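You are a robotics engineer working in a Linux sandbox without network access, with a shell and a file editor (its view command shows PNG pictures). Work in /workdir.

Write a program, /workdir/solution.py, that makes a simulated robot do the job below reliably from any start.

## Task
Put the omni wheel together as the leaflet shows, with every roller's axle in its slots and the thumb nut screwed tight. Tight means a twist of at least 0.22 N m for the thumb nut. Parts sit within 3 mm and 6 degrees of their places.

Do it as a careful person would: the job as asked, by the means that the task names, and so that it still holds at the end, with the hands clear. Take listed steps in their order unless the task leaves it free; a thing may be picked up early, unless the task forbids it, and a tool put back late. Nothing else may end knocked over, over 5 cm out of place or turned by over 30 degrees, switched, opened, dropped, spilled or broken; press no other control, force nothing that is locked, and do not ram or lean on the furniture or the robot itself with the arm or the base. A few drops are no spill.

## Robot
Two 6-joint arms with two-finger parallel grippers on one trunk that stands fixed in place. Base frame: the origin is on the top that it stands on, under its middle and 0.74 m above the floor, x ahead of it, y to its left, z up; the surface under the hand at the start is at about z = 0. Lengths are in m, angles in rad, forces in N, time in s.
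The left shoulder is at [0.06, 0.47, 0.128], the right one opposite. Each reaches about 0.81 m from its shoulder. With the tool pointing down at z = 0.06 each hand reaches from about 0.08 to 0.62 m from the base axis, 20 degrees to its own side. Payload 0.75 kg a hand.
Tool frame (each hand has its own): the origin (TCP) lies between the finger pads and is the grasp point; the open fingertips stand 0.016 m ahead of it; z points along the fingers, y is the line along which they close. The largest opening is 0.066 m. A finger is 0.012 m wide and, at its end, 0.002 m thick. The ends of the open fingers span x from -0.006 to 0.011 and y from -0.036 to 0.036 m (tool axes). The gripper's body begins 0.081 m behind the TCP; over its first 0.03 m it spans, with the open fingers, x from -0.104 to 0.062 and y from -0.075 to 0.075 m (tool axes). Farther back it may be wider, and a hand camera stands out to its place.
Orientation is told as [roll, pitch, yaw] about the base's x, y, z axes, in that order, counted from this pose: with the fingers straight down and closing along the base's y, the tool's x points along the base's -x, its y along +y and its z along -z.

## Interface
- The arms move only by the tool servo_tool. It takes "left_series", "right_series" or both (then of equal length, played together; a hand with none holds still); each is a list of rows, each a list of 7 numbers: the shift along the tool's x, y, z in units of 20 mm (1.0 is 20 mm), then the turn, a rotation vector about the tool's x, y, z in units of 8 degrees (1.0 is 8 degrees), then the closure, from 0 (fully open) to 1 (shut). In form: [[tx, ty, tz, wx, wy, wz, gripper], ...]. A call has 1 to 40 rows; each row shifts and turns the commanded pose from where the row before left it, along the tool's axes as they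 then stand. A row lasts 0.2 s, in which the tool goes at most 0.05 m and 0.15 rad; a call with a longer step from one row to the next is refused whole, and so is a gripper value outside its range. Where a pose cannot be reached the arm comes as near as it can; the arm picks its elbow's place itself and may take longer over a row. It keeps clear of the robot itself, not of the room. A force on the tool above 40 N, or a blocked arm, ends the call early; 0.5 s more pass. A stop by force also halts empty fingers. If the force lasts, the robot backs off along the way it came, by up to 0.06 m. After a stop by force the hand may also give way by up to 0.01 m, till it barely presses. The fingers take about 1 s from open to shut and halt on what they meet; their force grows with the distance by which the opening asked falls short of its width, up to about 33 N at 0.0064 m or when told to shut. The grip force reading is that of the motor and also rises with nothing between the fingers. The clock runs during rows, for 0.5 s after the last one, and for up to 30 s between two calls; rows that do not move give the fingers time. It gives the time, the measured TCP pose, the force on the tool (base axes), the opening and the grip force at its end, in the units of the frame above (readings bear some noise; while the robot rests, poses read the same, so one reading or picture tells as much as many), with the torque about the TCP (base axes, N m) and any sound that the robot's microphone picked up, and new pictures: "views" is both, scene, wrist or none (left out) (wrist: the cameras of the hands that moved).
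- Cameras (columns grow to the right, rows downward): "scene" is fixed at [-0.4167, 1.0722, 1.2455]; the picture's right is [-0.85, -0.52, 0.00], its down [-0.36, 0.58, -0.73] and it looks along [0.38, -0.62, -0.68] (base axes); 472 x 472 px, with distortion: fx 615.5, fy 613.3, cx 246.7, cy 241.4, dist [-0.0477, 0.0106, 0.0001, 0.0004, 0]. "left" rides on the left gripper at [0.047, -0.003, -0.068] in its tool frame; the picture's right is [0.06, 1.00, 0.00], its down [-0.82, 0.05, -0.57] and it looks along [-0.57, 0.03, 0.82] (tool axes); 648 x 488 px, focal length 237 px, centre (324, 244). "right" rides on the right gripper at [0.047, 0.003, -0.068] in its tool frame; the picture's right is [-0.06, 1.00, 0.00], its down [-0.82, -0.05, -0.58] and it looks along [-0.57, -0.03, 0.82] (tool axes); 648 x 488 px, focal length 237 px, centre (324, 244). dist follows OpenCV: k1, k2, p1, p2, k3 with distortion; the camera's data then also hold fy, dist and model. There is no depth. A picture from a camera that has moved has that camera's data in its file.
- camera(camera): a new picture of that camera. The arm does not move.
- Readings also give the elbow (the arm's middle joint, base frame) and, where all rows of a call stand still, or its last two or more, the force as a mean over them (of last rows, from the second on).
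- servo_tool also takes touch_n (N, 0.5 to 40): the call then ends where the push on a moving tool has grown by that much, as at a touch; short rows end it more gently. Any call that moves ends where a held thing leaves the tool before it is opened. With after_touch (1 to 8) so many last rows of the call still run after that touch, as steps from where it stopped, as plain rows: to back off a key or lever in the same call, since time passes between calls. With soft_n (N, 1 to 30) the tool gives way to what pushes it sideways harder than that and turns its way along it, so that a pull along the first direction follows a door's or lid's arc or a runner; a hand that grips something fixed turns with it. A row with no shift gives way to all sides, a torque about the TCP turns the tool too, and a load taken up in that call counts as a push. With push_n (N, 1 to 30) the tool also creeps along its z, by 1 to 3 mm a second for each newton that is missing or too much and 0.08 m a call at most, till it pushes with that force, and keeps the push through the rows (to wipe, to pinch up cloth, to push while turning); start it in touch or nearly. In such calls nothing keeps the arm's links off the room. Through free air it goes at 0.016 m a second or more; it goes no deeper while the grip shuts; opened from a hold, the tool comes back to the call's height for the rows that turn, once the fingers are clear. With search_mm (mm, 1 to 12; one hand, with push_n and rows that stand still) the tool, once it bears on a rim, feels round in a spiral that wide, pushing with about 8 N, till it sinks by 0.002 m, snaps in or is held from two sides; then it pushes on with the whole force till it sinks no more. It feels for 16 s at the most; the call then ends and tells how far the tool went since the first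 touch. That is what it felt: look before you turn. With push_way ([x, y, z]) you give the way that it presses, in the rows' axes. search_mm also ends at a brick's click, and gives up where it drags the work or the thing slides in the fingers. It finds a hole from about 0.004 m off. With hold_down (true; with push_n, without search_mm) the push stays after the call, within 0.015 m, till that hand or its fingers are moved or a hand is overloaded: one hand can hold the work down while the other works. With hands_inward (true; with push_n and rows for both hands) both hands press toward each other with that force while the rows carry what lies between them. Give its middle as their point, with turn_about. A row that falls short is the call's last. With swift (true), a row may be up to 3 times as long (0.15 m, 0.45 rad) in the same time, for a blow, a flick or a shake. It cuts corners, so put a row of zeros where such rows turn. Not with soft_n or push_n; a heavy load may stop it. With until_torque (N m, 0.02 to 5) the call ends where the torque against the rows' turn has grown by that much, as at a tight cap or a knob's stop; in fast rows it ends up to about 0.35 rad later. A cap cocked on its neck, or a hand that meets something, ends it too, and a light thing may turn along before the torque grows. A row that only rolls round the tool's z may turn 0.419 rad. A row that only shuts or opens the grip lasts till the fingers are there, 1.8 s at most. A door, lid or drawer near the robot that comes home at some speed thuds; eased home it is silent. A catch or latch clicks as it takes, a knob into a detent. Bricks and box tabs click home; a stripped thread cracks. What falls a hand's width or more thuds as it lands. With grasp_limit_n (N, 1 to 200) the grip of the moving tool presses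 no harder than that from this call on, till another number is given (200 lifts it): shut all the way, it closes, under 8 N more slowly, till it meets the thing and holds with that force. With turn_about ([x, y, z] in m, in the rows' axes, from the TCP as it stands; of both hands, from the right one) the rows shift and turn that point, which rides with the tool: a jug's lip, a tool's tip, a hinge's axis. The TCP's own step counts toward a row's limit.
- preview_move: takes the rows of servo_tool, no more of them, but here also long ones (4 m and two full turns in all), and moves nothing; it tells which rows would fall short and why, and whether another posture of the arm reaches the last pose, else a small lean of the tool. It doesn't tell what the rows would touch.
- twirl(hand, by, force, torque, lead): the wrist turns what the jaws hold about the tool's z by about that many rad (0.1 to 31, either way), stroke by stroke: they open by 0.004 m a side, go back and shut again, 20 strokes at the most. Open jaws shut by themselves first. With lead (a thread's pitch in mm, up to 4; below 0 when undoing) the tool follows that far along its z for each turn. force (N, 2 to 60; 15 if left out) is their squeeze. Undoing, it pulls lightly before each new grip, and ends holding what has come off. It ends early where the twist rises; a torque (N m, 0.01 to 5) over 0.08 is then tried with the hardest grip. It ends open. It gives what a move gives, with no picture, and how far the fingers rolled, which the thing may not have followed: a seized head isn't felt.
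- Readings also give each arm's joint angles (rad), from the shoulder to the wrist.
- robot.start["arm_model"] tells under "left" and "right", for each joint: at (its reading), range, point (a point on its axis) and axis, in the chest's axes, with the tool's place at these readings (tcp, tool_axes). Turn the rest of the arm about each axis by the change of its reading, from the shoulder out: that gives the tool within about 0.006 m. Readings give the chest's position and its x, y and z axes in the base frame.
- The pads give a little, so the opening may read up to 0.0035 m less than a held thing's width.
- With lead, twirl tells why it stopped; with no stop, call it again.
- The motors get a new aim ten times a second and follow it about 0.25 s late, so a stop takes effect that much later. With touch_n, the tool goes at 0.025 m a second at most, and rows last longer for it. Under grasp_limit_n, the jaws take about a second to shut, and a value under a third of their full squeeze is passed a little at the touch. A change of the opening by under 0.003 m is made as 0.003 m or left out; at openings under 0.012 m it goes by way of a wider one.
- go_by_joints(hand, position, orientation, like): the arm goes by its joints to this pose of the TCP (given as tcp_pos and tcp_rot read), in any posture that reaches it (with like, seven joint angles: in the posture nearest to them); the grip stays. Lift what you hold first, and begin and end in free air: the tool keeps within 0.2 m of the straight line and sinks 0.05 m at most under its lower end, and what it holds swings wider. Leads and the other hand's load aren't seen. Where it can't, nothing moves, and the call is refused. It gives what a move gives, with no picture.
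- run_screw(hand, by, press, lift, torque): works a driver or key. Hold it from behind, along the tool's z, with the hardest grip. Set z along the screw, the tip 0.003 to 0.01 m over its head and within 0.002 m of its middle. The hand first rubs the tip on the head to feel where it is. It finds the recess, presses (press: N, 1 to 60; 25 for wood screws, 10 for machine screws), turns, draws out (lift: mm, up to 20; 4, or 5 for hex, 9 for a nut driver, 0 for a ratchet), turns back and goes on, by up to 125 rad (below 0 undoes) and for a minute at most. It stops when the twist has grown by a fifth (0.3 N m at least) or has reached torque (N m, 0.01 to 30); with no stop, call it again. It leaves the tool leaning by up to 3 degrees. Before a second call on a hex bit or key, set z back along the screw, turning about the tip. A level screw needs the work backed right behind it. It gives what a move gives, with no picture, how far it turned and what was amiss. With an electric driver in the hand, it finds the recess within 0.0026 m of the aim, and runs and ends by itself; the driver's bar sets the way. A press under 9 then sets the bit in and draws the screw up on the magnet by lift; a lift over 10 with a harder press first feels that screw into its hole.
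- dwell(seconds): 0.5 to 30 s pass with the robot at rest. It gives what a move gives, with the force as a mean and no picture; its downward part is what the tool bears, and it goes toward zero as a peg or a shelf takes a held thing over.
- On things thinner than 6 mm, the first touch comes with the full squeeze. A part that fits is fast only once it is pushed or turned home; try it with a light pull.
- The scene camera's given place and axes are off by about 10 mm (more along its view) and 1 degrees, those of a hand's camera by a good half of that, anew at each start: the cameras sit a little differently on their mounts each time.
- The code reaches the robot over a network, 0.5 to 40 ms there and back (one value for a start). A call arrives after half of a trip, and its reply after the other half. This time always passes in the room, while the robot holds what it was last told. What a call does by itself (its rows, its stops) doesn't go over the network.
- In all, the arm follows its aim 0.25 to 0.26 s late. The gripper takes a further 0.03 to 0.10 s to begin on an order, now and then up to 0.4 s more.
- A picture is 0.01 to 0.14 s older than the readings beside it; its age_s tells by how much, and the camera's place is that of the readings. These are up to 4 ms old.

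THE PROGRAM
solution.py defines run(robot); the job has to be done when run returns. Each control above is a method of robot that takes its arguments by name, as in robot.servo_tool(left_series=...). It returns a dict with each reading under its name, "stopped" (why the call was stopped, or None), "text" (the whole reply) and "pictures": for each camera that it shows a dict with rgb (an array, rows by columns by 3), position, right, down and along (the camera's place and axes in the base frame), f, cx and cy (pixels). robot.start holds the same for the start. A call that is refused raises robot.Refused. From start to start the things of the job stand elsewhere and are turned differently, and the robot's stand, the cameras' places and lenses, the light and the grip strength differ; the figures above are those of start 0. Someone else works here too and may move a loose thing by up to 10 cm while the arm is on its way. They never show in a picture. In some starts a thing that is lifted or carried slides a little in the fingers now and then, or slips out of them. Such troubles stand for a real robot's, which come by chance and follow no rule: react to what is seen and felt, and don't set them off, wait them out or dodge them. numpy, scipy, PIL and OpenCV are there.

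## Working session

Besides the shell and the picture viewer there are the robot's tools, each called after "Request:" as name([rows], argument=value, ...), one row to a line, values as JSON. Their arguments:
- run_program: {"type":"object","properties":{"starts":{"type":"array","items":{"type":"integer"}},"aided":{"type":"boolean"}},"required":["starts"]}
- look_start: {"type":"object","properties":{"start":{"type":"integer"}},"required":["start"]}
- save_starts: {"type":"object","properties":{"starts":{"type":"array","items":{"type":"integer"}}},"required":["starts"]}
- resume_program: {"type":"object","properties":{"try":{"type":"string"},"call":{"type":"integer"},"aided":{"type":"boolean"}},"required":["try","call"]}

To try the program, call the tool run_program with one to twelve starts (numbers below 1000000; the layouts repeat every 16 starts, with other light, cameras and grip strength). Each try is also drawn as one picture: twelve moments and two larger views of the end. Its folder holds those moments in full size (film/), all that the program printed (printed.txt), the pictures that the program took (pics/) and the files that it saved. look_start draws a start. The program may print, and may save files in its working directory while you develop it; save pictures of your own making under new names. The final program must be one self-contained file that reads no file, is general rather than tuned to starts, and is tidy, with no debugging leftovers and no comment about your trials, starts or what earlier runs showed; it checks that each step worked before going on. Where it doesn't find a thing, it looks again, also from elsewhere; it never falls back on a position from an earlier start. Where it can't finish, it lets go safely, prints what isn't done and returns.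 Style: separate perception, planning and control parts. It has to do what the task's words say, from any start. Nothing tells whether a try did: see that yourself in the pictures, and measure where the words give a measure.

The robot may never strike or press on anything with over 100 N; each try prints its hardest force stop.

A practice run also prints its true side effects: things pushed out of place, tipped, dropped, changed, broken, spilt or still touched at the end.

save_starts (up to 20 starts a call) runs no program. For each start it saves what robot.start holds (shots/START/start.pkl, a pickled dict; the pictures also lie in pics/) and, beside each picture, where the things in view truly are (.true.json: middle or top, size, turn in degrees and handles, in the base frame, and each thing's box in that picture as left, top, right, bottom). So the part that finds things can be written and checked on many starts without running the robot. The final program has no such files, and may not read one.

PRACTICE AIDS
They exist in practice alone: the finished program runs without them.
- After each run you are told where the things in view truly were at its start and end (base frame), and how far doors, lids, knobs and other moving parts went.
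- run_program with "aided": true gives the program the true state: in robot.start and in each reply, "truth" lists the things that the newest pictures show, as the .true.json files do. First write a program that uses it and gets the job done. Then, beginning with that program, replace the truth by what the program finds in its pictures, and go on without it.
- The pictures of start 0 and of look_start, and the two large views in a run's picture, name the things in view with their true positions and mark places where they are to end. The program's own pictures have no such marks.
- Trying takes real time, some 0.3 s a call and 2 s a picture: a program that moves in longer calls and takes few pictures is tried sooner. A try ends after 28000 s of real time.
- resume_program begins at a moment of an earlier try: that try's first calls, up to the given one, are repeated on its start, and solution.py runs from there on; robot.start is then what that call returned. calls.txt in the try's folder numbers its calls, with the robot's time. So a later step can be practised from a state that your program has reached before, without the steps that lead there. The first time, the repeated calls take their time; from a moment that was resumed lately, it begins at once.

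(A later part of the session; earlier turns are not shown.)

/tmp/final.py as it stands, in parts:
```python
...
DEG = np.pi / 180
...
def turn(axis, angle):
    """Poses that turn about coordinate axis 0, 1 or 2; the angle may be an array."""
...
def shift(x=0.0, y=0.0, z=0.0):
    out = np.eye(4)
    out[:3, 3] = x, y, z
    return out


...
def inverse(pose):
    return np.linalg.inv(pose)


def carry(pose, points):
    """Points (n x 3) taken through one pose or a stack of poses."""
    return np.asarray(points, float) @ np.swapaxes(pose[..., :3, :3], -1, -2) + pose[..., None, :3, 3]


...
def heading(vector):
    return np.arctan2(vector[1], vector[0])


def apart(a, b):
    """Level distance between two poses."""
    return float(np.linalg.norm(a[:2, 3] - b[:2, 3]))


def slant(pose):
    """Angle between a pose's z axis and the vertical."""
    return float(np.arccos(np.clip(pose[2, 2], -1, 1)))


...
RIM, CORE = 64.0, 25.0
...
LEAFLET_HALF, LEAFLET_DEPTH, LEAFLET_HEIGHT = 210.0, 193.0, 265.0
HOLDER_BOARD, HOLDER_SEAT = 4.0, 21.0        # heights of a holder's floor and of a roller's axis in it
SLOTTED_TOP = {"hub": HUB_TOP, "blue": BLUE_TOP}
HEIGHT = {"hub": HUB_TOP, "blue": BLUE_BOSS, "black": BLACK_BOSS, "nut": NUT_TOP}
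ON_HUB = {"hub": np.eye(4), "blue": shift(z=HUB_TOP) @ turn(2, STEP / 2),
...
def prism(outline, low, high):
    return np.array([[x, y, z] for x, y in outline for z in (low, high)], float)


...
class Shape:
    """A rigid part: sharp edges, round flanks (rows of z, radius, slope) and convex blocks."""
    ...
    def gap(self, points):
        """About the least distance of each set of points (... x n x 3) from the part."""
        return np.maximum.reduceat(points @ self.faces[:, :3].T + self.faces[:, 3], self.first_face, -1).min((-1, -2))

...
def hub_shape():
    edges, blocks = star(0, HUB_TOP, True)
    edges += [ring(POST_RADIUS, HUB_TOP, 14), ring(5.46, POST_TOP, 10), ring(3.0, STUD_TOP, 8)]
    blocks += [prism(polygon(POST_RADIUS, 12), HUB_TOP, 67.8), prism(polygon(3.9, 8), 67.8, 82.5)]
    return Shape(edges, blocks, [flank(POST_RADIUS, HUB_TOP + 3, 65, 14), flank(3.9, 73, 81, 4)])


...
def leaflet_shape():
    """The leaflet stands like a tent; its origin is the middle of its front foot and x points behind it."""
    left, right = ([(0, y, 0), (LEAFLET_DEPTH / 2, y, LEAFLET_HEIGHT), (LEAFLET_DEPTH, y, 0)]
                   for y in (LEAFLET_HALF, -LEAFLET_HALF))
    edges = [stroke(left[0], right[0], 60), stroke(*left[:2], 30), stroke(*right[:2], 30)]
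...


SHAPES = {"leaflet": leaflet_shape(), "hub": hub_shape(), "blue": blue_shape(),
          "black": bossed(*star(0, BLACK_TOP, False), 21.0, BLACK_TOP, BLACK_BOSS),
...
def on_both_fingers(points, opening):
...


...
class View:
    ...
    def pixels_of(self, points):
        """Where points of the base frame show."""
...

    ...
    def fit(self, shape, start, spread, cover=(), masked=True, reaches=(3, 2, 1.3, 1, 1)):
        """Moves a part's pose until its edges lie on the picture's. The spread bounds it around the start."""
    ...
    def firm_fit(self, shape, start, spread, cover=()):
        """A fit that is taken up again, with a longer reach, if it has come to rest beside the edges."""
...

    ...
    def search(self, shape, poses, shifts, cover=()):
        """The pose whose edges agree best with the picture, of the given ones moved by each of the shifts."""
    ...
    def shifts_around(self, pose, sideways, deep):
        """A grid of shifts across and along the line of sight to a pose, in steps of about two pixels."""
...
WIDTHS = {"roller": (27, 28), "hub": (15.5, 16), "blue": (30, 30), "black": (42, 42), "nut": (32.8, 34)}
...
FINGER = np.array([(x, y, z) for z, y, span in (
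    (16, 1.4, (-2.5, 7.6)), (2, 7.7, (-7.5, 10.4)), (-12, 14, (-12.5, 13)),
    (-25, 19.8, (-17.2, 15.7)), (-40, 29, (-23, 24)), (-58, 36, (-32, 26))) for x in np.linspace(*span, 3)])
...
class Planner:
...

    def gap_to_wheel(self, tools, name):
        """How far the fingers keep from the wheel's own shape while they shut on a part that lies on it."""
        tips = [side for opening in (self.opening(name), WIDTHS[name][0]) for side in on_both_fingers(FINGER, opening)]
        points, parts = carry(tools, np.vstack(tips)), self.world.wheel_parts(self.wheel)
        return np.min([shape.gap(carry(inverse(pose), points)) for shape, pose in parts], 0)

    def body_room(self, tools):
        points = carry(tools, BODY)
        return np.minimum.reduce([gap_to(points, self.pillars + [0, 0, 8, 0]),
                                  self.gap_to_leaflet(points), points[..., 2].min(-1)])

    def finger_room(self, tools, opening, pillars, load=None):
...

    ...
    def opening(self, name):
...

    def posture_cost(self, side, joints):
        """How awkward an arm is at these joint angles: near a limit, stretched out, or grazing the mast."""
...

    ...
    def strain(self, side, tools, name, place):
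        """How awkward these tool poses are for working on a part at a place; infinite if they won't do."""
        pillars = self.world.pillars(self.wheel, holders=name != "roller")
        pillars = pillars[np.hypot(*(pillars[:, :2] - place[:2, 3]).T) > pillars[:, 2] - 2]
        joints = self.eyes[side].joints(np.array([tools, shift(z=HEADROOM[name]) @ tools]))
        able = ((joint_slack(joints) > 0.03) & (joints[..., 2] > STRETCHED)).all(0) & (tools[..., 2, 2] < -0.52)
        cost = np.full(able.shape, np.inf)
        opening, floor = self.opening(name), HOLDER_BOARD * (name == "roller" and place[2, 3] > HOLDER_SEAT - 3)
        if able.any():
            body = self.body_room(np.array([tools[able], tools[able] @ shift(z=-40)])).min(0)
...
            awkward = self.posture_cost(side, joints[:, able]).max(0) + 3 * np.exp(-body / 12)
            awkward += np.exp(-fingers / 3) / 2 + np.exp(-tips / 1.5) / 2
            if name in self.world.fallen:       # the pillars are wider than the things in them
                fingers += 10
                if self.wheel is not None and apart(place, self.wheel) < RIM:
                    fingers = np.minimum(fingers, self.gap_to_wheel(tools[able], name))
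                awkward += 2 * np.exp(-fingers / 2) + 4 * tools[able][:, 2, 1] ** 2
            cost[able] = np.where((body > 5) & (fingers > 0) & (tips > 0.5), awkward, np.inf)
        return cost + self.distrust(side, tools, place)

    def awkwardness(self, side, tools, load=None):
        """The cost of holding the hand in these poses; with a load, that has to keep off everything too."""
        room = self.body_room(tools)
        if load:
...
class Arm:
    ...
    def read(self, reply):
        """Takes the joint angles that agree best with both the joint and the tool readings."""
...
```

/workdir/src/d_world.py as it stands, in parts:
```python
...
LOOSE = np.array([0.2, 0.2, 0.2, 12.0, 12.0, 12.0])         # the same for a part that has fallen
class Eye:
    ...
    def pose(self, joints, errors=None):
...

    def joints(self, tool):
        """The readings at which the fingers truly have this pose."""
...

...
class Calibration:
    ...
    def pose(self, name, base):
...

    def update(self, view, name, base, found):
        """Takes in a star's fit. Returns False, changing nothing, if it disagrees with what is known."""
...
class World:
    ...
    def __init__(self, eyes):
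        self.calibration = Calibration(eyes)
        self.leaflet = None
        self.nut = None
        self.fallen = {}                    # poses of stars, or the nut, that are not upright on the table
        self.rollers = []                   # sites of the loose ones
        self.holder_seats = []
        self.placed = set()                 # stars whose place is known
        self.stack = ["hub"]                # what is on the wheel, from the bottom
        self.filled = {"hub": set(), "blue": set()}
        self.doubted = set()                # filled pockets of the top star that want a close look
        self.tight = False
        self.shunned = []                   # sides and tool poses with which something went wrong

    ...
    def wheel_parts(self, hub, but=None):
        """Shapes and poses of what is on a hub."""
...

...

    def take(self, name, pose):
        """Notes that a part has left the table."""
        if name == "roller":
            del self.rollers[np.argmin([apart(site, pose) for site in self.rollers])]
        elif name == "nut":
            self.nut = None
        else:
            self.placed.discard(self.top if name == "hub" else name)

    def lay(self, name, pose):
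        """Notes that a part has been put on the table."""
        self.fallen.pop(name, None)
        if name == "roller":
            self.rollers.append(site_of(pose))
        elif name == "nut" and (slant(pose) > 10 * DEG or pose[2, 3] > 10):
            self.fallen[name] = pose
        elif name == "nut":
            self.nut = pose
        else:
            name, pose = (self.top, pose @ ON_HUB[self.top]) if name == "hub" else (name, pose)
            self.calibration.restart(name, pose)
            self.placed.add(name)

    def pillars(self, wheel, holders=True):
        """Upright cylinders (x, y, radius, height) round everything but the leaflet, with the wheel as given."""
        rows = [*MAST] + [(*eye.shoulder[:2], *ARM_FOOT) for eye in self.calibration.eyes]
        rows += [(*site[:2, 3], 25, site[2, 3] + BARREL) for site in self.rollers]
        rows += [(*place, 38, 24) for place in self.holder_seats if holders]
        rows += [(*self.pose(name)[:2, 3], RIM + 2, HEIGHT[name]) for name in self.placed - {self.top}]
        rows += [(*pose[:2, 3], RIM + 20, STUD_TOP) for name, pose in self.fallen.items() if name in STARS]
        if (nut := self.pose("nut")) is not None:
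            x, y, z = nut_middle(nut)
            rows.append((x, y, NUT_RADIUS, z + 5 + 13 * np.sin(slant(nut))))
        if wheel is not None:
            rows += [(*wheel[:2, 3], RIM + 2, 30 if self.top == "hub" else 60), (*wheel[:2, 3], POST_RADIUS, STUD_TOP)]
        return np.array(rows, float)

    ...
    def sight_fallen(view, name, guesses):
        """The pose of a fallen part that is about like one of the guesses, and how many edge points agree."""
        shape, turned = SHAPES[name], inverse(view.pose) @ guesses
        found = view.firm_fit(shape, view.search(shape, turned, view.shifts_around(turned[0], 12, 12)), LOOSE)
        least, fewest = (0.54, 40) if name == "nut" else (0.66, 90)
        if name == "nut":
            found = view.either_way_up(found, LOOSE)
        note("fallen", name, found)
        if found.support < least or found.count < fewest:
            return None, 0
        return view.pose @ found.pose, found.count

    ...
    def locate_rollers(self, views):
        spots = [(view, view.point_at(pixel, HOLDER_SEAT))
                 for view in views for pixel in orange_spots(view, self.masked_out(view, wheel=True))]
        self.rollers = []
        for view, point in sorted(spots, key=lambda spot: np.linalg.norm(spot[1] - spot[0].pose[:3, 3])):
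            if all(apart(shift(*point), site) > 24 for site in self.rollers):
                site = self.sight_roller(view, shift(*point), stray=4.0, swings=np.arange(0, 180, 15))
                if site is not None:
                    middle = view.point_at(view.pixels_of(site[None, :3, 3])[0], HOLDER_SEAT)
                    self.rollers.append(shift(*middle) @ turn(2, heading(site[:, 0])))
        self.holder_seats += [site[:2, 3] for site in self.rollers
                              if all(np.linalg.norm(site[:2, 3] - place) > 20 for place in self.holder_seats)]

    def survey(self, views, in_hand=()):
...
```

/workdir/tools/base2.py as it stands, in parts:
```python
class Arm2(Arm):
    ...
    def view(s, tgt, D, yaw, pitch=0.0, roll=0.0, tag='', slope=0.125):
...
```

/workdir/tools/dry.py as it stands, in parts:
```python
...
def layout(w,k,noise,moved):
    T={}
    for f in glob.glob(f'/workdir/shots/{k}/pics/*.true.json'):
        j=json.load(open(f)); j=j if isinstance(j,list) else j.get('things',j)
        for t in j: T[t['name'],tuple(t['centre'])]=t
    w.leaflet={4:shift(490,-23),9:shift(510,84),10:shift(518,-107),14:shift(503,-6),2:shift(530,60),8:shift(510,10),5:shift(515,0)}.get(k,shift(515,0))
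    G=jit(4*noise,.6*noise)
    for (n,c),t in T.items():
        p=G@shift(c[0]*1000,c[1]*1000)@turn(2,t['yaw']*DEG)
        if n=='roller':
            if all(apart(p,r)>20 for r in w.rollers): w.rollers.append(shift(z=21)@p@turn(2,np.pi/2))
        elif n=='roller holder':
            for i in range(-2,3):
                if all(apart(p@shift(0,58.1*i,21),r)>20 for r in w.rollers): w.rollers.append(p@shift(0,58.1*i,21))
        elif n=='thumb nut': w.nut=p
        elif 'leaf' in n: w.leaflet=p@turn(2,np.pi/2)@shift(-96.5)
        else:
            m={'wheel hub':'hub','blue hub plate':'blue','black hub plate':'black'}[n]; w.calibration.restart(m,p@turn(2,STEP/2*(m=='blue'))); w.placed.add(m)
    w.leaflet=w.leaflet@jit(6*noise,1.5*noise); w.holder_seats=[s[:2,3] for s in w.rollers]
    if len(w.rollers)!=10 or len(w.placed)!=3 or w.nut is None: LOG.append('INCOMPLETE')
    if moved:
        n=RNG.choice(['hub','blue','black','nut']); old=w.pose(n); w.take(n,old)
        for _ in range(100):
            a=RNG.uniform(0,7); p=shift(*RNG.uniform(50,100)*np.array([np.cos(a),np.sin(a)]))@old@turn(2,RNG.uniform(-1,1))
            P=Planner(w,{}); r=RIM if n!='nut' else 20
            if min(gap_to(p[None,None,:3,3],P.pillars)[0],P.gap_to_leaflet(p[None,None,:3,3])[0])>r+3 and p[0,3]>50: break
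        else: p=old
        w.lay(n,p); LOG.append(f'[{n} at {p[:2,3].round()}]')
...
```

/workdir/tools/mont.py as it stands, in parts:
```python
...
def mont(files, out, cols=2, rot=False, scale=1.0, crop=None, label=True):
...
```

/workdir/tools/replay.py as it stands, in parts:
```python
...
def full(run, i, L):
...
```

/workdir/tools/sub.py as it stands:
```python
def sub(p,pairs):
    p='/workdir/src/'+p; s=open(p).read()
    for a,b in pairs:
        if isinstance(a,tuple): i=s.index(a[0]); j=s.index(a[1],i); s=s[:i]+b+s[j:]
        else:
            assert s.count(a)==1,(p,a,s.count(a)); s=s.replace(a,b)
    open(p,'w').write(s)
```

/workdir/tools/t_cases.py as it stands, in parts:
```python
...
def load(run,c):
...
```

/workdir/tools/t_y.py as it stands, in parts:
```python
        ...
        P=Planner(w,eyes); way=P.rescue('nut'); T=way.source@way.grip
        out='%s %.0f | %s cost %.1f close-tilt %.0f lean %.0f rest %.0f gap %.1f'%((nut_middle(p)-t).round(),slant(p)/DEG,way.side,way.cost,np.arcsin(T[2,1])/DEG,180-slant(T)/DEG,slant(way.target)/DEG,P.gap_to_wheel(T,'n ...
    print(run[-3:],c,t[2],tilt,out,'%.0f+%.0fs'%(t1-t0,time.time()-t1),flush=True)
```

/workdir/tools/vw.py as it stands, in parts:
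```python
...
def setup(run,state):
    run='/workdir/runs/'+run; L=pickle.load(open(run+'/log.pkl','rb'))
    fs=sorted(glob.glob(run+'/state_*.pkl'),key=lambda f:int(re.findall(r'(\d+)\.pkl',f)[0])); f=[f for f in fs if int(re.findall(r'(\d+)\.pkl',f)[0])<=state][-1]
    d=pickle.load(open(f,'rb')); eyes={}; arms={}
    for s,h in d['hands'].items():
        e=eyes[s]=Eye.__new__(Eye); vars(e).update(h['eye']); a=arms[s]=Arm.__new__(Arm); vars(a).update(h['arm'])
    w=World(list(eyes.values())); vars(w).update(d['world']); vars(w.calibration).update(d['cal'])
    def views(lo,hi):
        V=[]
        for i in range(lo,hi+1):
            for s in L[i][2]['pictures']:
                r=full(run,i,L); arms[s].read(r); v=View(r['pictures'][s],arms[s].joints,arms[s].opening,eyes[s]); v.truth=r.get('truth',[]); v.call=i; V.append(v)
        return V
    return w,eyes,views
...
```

View /workdir/view/a.png

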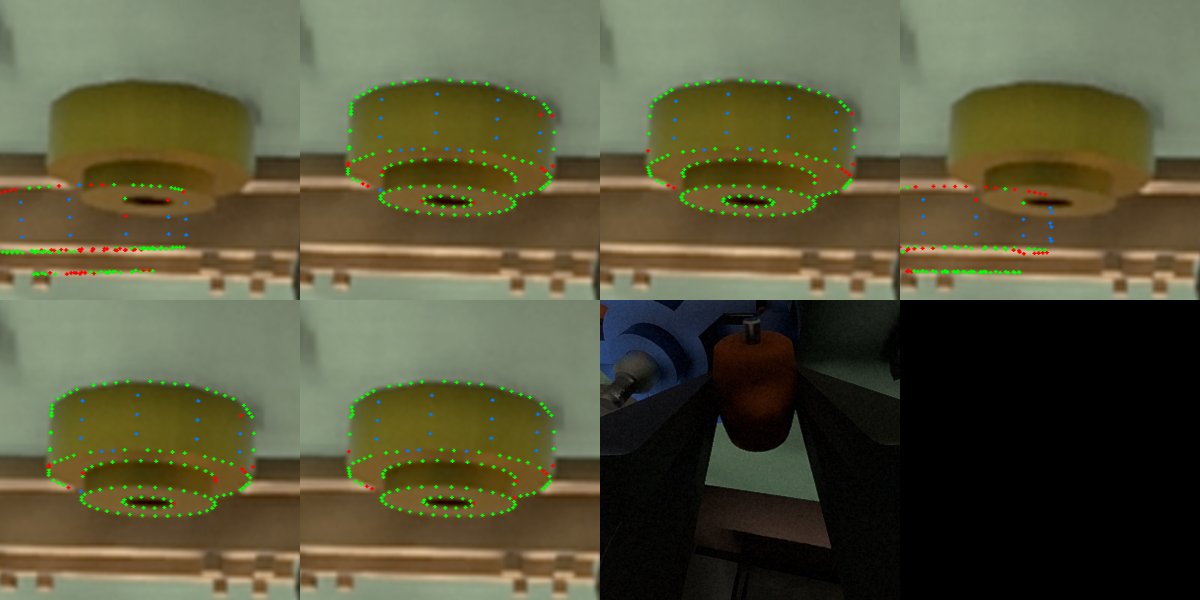

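```bash
cd /workdir/tools; cat > e_tmp.py <<'E'
from sub import sub
sub('d_world.py',[
('''        found = view.firm_fit(shape, view.search(shape, turned, view.shifts_around(turned[0], 12, 12)), LOOSE)
''','''        starts = (view.search(shape, turned, view.shifts_around(turned[0], stray, stray)) for stray in (4, 12))
        found = max((view.firm_fit(shape, start, LOOSE) for start in starts), key=lambda fit: fit.support)
'''),
])
E
python3 e_tmp.py; python3 - <<'E'
import pickle,numpy as np,glob,re
np.set_printoptions(precision=1,suppress=True,linewidth=200)
for f in sorted(glob.glob('/workdir/runs/03[1-6]*/notes.txt')):
    L=None; lines=open(f).read().split('\n')
    for k,l in enumerate(lines):
        if 'left the tool' in l:
            if L is None: L=pickle.load(open(f.replace('notes.txt','log.pkl'),'rb'))
            c=int(l.split()[0]); side='left' if 'the left arm' in l else 'right'; p=[x for x in lines[:k] if ' pick ' in x]; res=[x for x in lines[max(k-6,0):k] if ' rescue ' in x]
            i=int(p[-1].split()[0])
            print(f.split('/')[3][:3],f.split('/')[3][-3:],'pick#',len(p),p[-1].split()[3],re.search(r'row \d+',l)[0],'calls after pick',c-i,'w',[round(L[j][2][side+'_gripper_width']*1000,1) for j in range(i+1,c+1)],'F',L[i+1][2][side+'_finger_force'],'z',[round(L[j][2][side+'_tcp_pos'][2]*1000) for j in range(i+1,c+1)],'tilt',res[-1].split()[-1] if res else '')
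E
```

```text
031 102 pick# 13 black row 8 calls after pick 12 w [39.0, 39.0, 39.0, 39.0, 39.0, 39.0, 39.0, 39.0, 39.0, 39.0, 0.0, 0.0] F 32.9 z [29, 67, 129, 129, 135, 135, 130, 130, 129, 129, 115, 115] tilt 
032 211 pick# 13 nut row 10 calls after pick 4 w [32.0, 32.0, 0.0, 0.0] F 31.0 z [21, 52, 155, 155] tilt 
032 211 pick# 19 nut row 5 calls after pick 4 w [32.0, 32.0, 0.0, 0.0] F 30.8 z [17, 47, 112, 112] tilt 
034 324 pick# 25 nut row 10 calls after pick 146 w [32.2, 32.2, 32.2, 32.2, 32.2, 32.2, 32.2, 32.2, 32.2, 32.2, 32.2, 32.2, 32.2, 32.2, 32.2, 32.2, 32.2, 32.2, 32.2, 32.2, 32.2, 32.2, 32.2, 32.2, 32.2, 32.2, 32.2, 32.2, 32.2, 32.2, 32.2, 32.2, 32.2, 32.2, 32.2, 32.2, 32.2, 32.2, 32.2, 32.2, 32.2, 32.2, 32.2, 32.2, 32.2, 32.2, 32.2, 32.2, 32.2, 32.2, 32.2, 32.2, 32.2, 32.2, 32.2, 32.2, 32.2, 32.2, 32.2, 32.2, 32.2, 32.2, 32.2, 32.2, 32.2, 32.2, 32.2, 32.2, 32.2, 32.2, 32.2, 32.2, 32.2, 32.2, 32.2, 32.2, 32.2, 32.2, 32.2, 32.2, 32.2, 32.2, 32.2, 32.2, 32.2, 32.2, 32.2, 32.2, 32.2, 32.2, 32.2, 32.2, 32.2, 32.2, 32.2, 32.2, 32.2, 32.2, 32.2, 32.2, 32.2, 32.2, 32.2, 32.2, 32.2, 32.2, 32.2, 32.2, 32.2, 32.2, 32.2, 32.2, 32.2, 32.2, 32.2, 32.2, 32.2, 32.2, 32.2, 32.2, 32.2, 32.2, 32.2, 32.2, 32.2, 32.2, 32.2, 32.2, 32.2, 32.2, 32.2, 32.2, 32.2, 32.2, 32.2, 32.2, 32.2, 32.2, 32.2, 32.2, 31.9, 31.9, 31.9, 31.9, 0.0, 0.0] F 32.9 z [24, 54, 117, 119, 113, 110, 110, 115, 111, 111, 111, 110, 113, 108, 108, 108, 115, 117, 112, 112, 108, 112, 112, 110, 111, 109, 114, 109, 108, 108, 116, 118, 113, 112, 108, 115, 111, 111, 110, 112, 112, 108, 108, 108, 116, 118, 112, 112, 109, 114, 111, 110, 109, 113, 110, 108, 108, 108, 115, 144, 219, 248, 248, 247, 247, 262, 262, 280, 280, 280, 281, 281, 281, 281, 281, 281, 281, 281, 137, 116, 118, 111, 110, 110, 110, 114, 109, 109, 109,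 109, 109, 109, 109, 115, 117, 111, 110, 110, 110, 112, 108, 114, 114, 114, 108, 108, 108, 116, 118, 114, 114, 110, 110, 110, 110, 113, 109, 109, 109, 109, 109, 116, 117, 111, 111, 111, 111, 111, 114, 114, 113, 110, 109, 109, 109, 116, 145, 216, 247, 247, 245, 245, 261, 261, 280, 280] tilt 
034 330 pick# 20 nut row 10 calls after pick 3 w [32.5, 0.0, 0.0] F 21.7 z [29, 86, 86] tilt 86.48
035 324 pick# 20 nut row 11 calls after pick 3 w [32.2, 0.0, 0.0] F 33.3 z [25, 86, 86] tilt 88.90
035 328 pick# 14 nut row 7 calls after pick 3 w [32.2, 0.0, 0.0] F 33.6 z [21, 47, 47] tilt 
035 328 pick# 20 nut row 9 calls after pick 3 w [32.9, 0.0, 0.0] F 33.5 z [24, 74, 75] tilt 149.39
035 328 pick# 23 nut row 10 calls after pick 3 w [32.2, 0.0, 0.0] F 32.7 z [20, 48, 48] tilt 
035 330 pick# 7 blue row 14 calls after pick 4 w [28.2, 28.2, 0.0, 0.0] F 21.8 z [47, 83, 140, 140] tilt 
036 422 pick# 7 blue row 8 calls after pick 3 w [28.4, 0.0, 0.0] F 23.3 z [48, 82, 82] tilt 
036 423 pick# 14 nut row 8 calls after pick 4 w [32.2, 32.2, 0.0, 0.0] F 27.0 z [22, 49, 128, 128] tilt 
```

```bash
cd /workdir/tools; grep -h -A12 '"roller holder"' ../shots/0/pics/000_scene.true.json | tr -d ' \n' | cut -c1-400; echo; cat > t_z.py <<'E'
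from vw import *
ims=[]; run='035_start321'
w,eyes,views=setup(run,1121); V=views(1060,1125)[-4:]; seats=np.array(w.holder_seats); t=np.array([317,-86,13.]); print(seats.round())
for v in V[:4]:
    T=[x for x in v.truth if x['name']=='roller holder' and x['centre'][1]<0]; n=[x for x in v.truth if x['name']=='thumb nut'][0]; c=np.array(n['centre'])*1000; print(T and (T[0]['centre'],T[0]['yaw']),c)
    im=cv2.resize(np.clip(255*(v.rgb/255.)**.7,0,255).astype(np.uint8),None,fx=3,fy=3,interpolation=cv2.INTER_CUBIC)
    H=shift(*(np.array(T[0]['centre'][:2])*1000+[-3,0]))@turn(2,T[0]['yaw']*DEG+np.pi/2)
    for y,col in((19,(255,0,0)),(-19,(255,0,0)),(26,(0,255,255)),(-26,(0,255,255))):
        for p in v.pixels_of(carry(H,[(x,y,22) for x in range(-145,146,5)])): cv2.circle(im,tuple(int(a) for a in (p+.5)*3),2,col,-1)
    px=v.pixels_of(c[None])[0].astype(int)*3; ims.append(cv2.copyMakeBorder(im,250,250,250,250,0)[px[1]+25:px[1]+475,px[0]+25:px[0]+475])
mont(ims,'/workdir/view/a.png',2)
E
python3 t_z.py
```

```text
{"time_s":0.0,"things":[{"name":"wheelhub","centre":[0.317,-0.014,0.042],"size":[0.125,0.128,0.084],"yaw":-173.0,"tilt":0,"foot_top_z":[0.0,0.084],"box":[208,215,248,252]},{"name":"bluehubplate","centre":[0.287,0.349,0.021],"size":[0.128,0.128,0.041],"yaw":148.0,"tilt":0,"foot_top_z":[0.0,0.041],"box":[134,298,184,345]},{"name":"blackhubplate","centre":[0.08,-0.213,0.012],"size":[0.125,0.128,0.024

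[[324. -93.]
 [266. -95.]
 [259. 245.]
 [382. -92.]
 [201. 243.]
 [316. 248.]
 [206. -97.]
 [375. 251.]
 [148. -98.]
 [433. 255.]]
([0.267, -0.096, 0.011], -87.0) [315. -94.  13.]
([0.267, -0.096, 0.011], -87.0) [315. -94.  13.]
([0.267, -0.096, 0.011], -87.0) [315. -94.  13.]
([0.267, -0.096, 0.011], -87.0) [315. -94.  13.]
```

View /workdir/view/a.png

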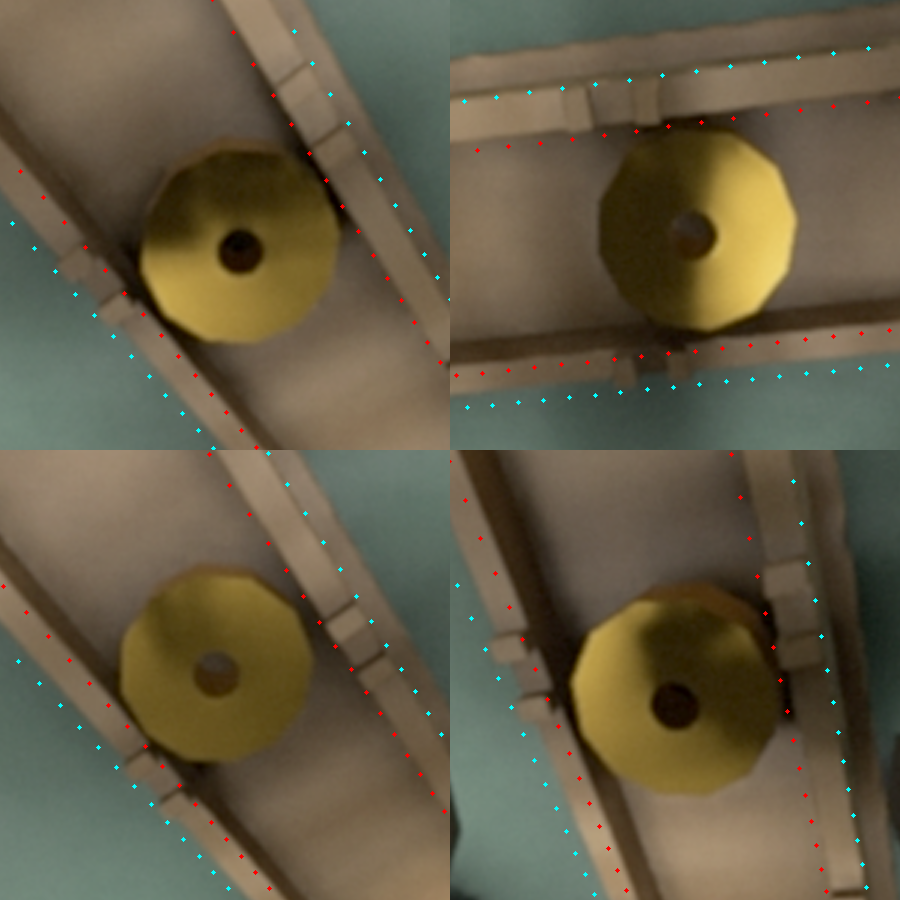

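```bash
cd /workdir/tools; cat > e_tmp.py <<'E'
from sub import sub
sub('b_parts.py',[
('HOLDER_BOARD, HOLDER_SEAT = 4.0, 21.0        # heights of a holder\'s floor and of a roller\'s axis in it\n',
 'HOLDER_BOARD, HOLDER_SEAT = 4.0, 21.0        # heights of a holder\'s floor and of a roller\'s axis in it\nHOLDER_RADIUS = 38.0                         # of a pillar round one seat of a holder\n'),
('SHAPES = {"leaflet": leaflet_shape(), "hub": hub_shape(),','''def holder_shape():
    """One seat of a holder, in the axes of a roller's site: a board with a wall under each end of the axle."""
    boxes = ((-30, 30), (-HOLDER_SEAT, -15)), ((-25, -19), (-15, 1)), ((19, 25), (-15, 1))
    return Shape([np.empty((0, 6))], [prism(product(across, (-30, 30)), *up) for across, up in boxes])


SHAPES = {"leaflet": leaflet_shape(), "holder": holder_shape(), "hub": hub_shape(),'''),
])
sub('d_world.py',[
('self.holder_seats = []\n','self.holder_seats = []              # sites where rollers have been seen\n'),
('''        elif name == "nut" and (slant(pose) > 10 * DEG or pose[2, 3] > 10):
''','''        elif name == "nut" and (slant(pose) > 10 * DEG or pose[2, 3] > 10 or self.is_in_holder(pose)):
'''),
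('''    def take(self, name''','''    def is_in_holder(self, pose):
        return any(apart(pose, site) < HOLDER_RADIUS for site in self.holder_seats)

    def take(self, name'''),
('rows += [(*place, 38, 24) for place in self.holder_seats if holders]','rows += [(*site[:2, 3], HOLDER_RADIUS, 24) for site in self.holder_seats if holders]'),
('''        self.holder_seats += [site[:2, 3] for site in self.rollers
                              if all(np.linalg.norm(site[:2, 3] - place) > 20 for place in self.holder_seats)]
''','''        self.holder_seats += [site for site in self.rollers if all(apart(site, old) > 20 for old in self.holder_seats)]
'''),
])
sub('e_planning.py',[
(('    def gap_to_wheel(','    def body_room('),'''    def close_room(self, tools, name, place):
        """How far the fingers keep from the true shapes of wheel and holders while they shut on a part at a place."""
        tips = [side for opening in (self.opening(name), WIDTHS[name][0]) for side in on_both_fingers(FINGER, opening)]
        points = carry(tools, np.vstack(tips))
        parts = [(SHAPES["holder"], site) for site in self.world.holder_seats if apart(site, place) < 75]
        if self.wheel is not None and apart(self.wheel, place) < RIM + 35:
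            parts += self.world.wheel_parts(self.wheel)
        return np.min([np.full(len(tools), 50.0)] + [shape.gap(carry(inverse(at), points)) for shape, at in parts], 0)

'''),
(('            fingers = self.finger_room(tools[able]','        return cost + self.distrust'),'''            if name in self.world.fallen:
                fingers = np.minimum(self.finger_room(tools[able], opening, pillars) + 10,
                                     self.close_room(tools[able], name, place))
                awkward = 2 * np.exp(-fingers / 2) + 4 * tools[able][:, 2, 1] ** 2
            else:
                fingers = self.finger_room(tools[able], opening, pillars)
                awkward = np.exp(-fingers / 3) / 2
            tips = carry(tools[able], np.vstack(on_both_fingers(FINGER[:3], opening)))[..., 2].min(-1) - floor
            awkward += self.posture_cost(side, joints[:, able]).max(0) + 3 * np.exp(-body / 12) + np.exp(-tips / 1.5) / 2
            cost[able] = np.where((body > 5) & (fingers > 0) & (tips > 0.5), awkward, np.inf)
'''),
('holders=name != "roller")','holders=name != "roller" and name not in self.world.fallen)'),
])
E
python3 e_tmp.py; python3 final.py /tmp/final.py; sed -i 's/w.holder_seats=\[s\[:2,3\] for s in w.rollers\]/w.holder_seats=list(w.rollers)/' dry.py; python3 - <<'E'
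s=open('/workdir/tools/vw.py').read()
s=s.replace("vars(w.calibration).update(d['cal'])\n","""vars(w.calibration).update(d['cal'])
    if w.holder_seats and w.holder_seats[0].shape==(2,):
        H=np.array(w.holder_seats); w.holder_seats=[shift(*p,21)@turn(2,heading(H[np.argsort(np.linalg.norm(H-p,axis=1))[1]]-p)+np.pi/2) for p in H]
""")
open('/workdir/tools/vw.py','w').write(s)
s=open('/workdir/tools/t_y.py').read()
s=s.replace("P.gap_to_wheel(T,'nut') if w.wheel is not None else -99","P.close_room(T[None],'nut',p)[0]").replace("'%s %.0f | %s cost","'%s %.0f | yaw %.0f %s cost").replace("slant(p)/DEG,way.side","slant(p)/DEG,heading(T[:,1])/DEG,way.side")
open('/workdir/tools/t_y.py','w').write(s)
E
python3 t_y.py 0 > /tmp/y0 2>&1 & python3 t_y.py 1 > /tmp/y1 2>&1; wait; sort /tmp/y0 /tmp/y1
```

```text
long 1425 121 awkward += self.posture_cost(side, joints[:, able]).max(0) + 3 * np.exp(-body / 12) + np.exp(-tips / 1.5) / 2
2418 lines
321 1121 13.0 0 [-3. -1. 10.] 12 | yaw 169 right cost 0.5 close-tilt -1 lean 2 rest 0 gap 7.6 25+8s
321 1423 13.0 0 [-3. -0.  9.] 12 | yaw 173 right cost 2.2 close-tilt 7 lean 12 rest 0 gap 4.8 23+7s
321 1634 13.0 0 [-2. -0.  9.] 16 | yaw 175 right cost 3.5 close-tilt 2 lean 16 rest 0 gap 2.4 24+8s
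321 422 22.0 60 [-3. -2.  0.] 59 | yaw -172 right cost 2.8 close-tilt 19 lean 50 rest 0 gap 0.5 27+8s
321 543 66.0 17 [-4.  1.  0.] 18 | yaw 164 right cost 1.1 close-tilt -13 lean 18 rest 0 gap 2.4 25+8s
322 465 68.0 53 [-3.  1. -1.] 52 | yaw 38 right cost 2.8 close-tilt -13 lean 52 rest 0 gap 0.5 27+8s
322 545 68.0 55 [-3.  2.  0.] 55 | yaw 68 left cost 5.8 close-tilt -9 lean 10 rest 0 gap 0.7 19+6s
322 626 76.0 50 [-3. 11. -1.] 53 | yaw -107 left cost 2.9 close-tilt -6 lean 24 rest 0 gap 7.3 27+9s
322 706 74.0 28 [-18.  10.  -4.] 30 | yaw 23 right cost 1.0 close-tilt -10 lean 40 rest 0 gap 4.2 25+5s
322 832 17.0 90 [-15.  12.  -8.] 89 | yaw -97 right cost 3.5 close-tilt -7 lean 7 rest 90 gap 50.0 18+5s
323 414 14.0 45 [ 2. -3.  1.] 45 | yaw -164 right cost 0.9 close-tilt -5 lean 45 rest 0 gap 5.2 18+4s
323 655 67.0 47 [ 2. -2.  1.] 47 | yaw -3 right cost 1.8 close-tilt -0 lean 37 rest 0 gap 2.6 19+5s
323 882 69.0 60 [ 1. -2.  0.] 60 | yaw -8 right cost 2.6 close-tilt -2 lean 40 rest 0 gap 3.1 24+8s
323 961 67.0 48 [ 2. -2.  0.] 133 | yaw -12 left cost 5.1 close-tilt -10 lean 17 rest 90 gap 1.0 20+5s
324 645 17.0 90 [1. 3. 2.] 88 | yaw 52 right cost 5.2 close-tilt 11 lean 34 rest 90 gap 0.1 17+5s
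328 447 68.0 55 [-3.  2.  1.] 54 | yaw -145 left cost 2.8 close-tilt -11 lean 54 rest 0 gap 0.9 21+7s
328 642 20.0 149 [-4.  1. -2.] 149 | yaw 161 left cost 3.7 close-tilt 0 lean 29 rest 90 gap 4.9 19+5s
328 794 20.0 149 [-4.  1. -2.] 156 | yaw 161 left cost 4.5 close-tilt -0 lean 36 rest 90 gap 5.7 16+5s
328 939 22.0 143 [-4.  0.  1.] 17 | yaw -13 left cost 2.2 close-tilt -0 lean 7 rest 0 gap 7.7 18+6s
330 545 67.0 180 [-1.  1.  4.] 180 | yaw -97 right cost 3.4 close-tilt -0 lean 50 rest 90 gap 9.1 21+5s
330 754 68.0 60 [-0.  6. -1.] 60 | yaw -120 right cost 5.7 close-tilt 5 lean 20 rest 0 gap 0.4 23+5s
330 834 68.0 60 [-3.  2.  6.] 61 | yaw 56 right cost 1.2 close-tilt -4 lean 51 rest 0 gap 5.9 22+6s
```

```bash
cd /workdir; wc -l src/*.py; cat tools/final.py; grep -n "awkward +=" src/e_planning.py
```

```text
   156 src/a_geometry.py
   223 src/b_parts.py
   412 src/c_perception.py
   463 src/d_world.py
   391 src/e_planning.py
   148 src/f_control.py
   669 src/g_task.py
  2462 total
# builds the clean program: strips the development notes, checks for unused names and long lines
import ast,glob,re,sys
src=''.join(open(f).read() for f in sorted(glob.glob('/workdir/src/[a-g]_*.py')))
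src=''.join(l for l in src.splitlines(True) if not re.match(r'\s*(note|watch)\(',l))
src=re.sub(r'\n{4,}','\n\n\n',src).rstrip()+'\n'
src=re.sub(r'([^\n])\n\n(# =====)',lambda m:m.group(1)+'\n\n\n'+m.group(2),src)
tree=ast.parse(src)
loads={}
for n in ast.walk(tree):
    if isinstance(n,ast.Name) and isinstance(n.ctx,ast.Load): loads[n.id]=loads.get(n.id,0)+1
    if isinstance(n,ast.Attribute) and isinstance(n.ctx,ast.Load): loads[n.attr]=loads.get(n.attr,0)+1
import builtins
defined=set(dir(builtins))
for n in ast.walk(tree):
    if isinstance(n,(ast.FunctionDef,ast.ClassDef)):
        defined.add(n.name)
        if n.name not in loads and not n.name.startswith('__') and n.name!='run': print('unused def',n.name)
    if isinstance(n,ast.alias):
        a=n.asname or n.name; defined.add(a)
        if a not in loads: print('unused import',a)
    if isinstance(n,ast.Name) and isinstance(n.ctx,ast.Store): defined.add(n.id)
    if isinstance(n,ast.arg): defined.add(n.arg)
    if isinstance(n,ast.ExceptHandler) and n.name: defined.add(n.name)
    if isinstance(n,ast.Attribute) and isinstance(n.ctx,ast.Store) and n.attr not in loads: print('unused attr',n.attr)
    if isinstance(n,ast.FunctionDef):
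        used={m.id for m in ast.walk(n) if isinstance(m,ast.Name) and isinstance(m.ctx,ast.Load)}
        st={m.id for m in ast.walk(n) if isinstance(m,ast.Name) and isinstance(m.ctx,ast.Store)}|{m.arg for m in ast.walk(n) if isinstance(m,ast.arg)}
        for a in st-used-{'_','self'}: print('unused local',n.name,a)
for n in tree.body:
    if isinstance(n,ast.Assign):
        for m in ast.walk(n.targets[0]):
            if isinstance(m,ast.Name) and m.id not in loads: print('unused global',m.id)
for n in ast.walk(tree):
    if isinstance(n,ast.Name) and n.id not in defined: print('undefined',n.id,n.lineno)
for i,l in enumerate(src.splitlines(),1):
    if len(l)>120: print('long',i,len(l),l.strip()[:150])
open(sys.argv[1] if len(sys.argv)>1 else '/workdir/solution.py','w').write(src); print(len(src.splitlines()),'lines')
179:            awkward += self.posture_cost(side, joints[:, able]).max(0) + 3 * np.exp(-body / 12) + np.exp(-tips / 1.5) / 2
```

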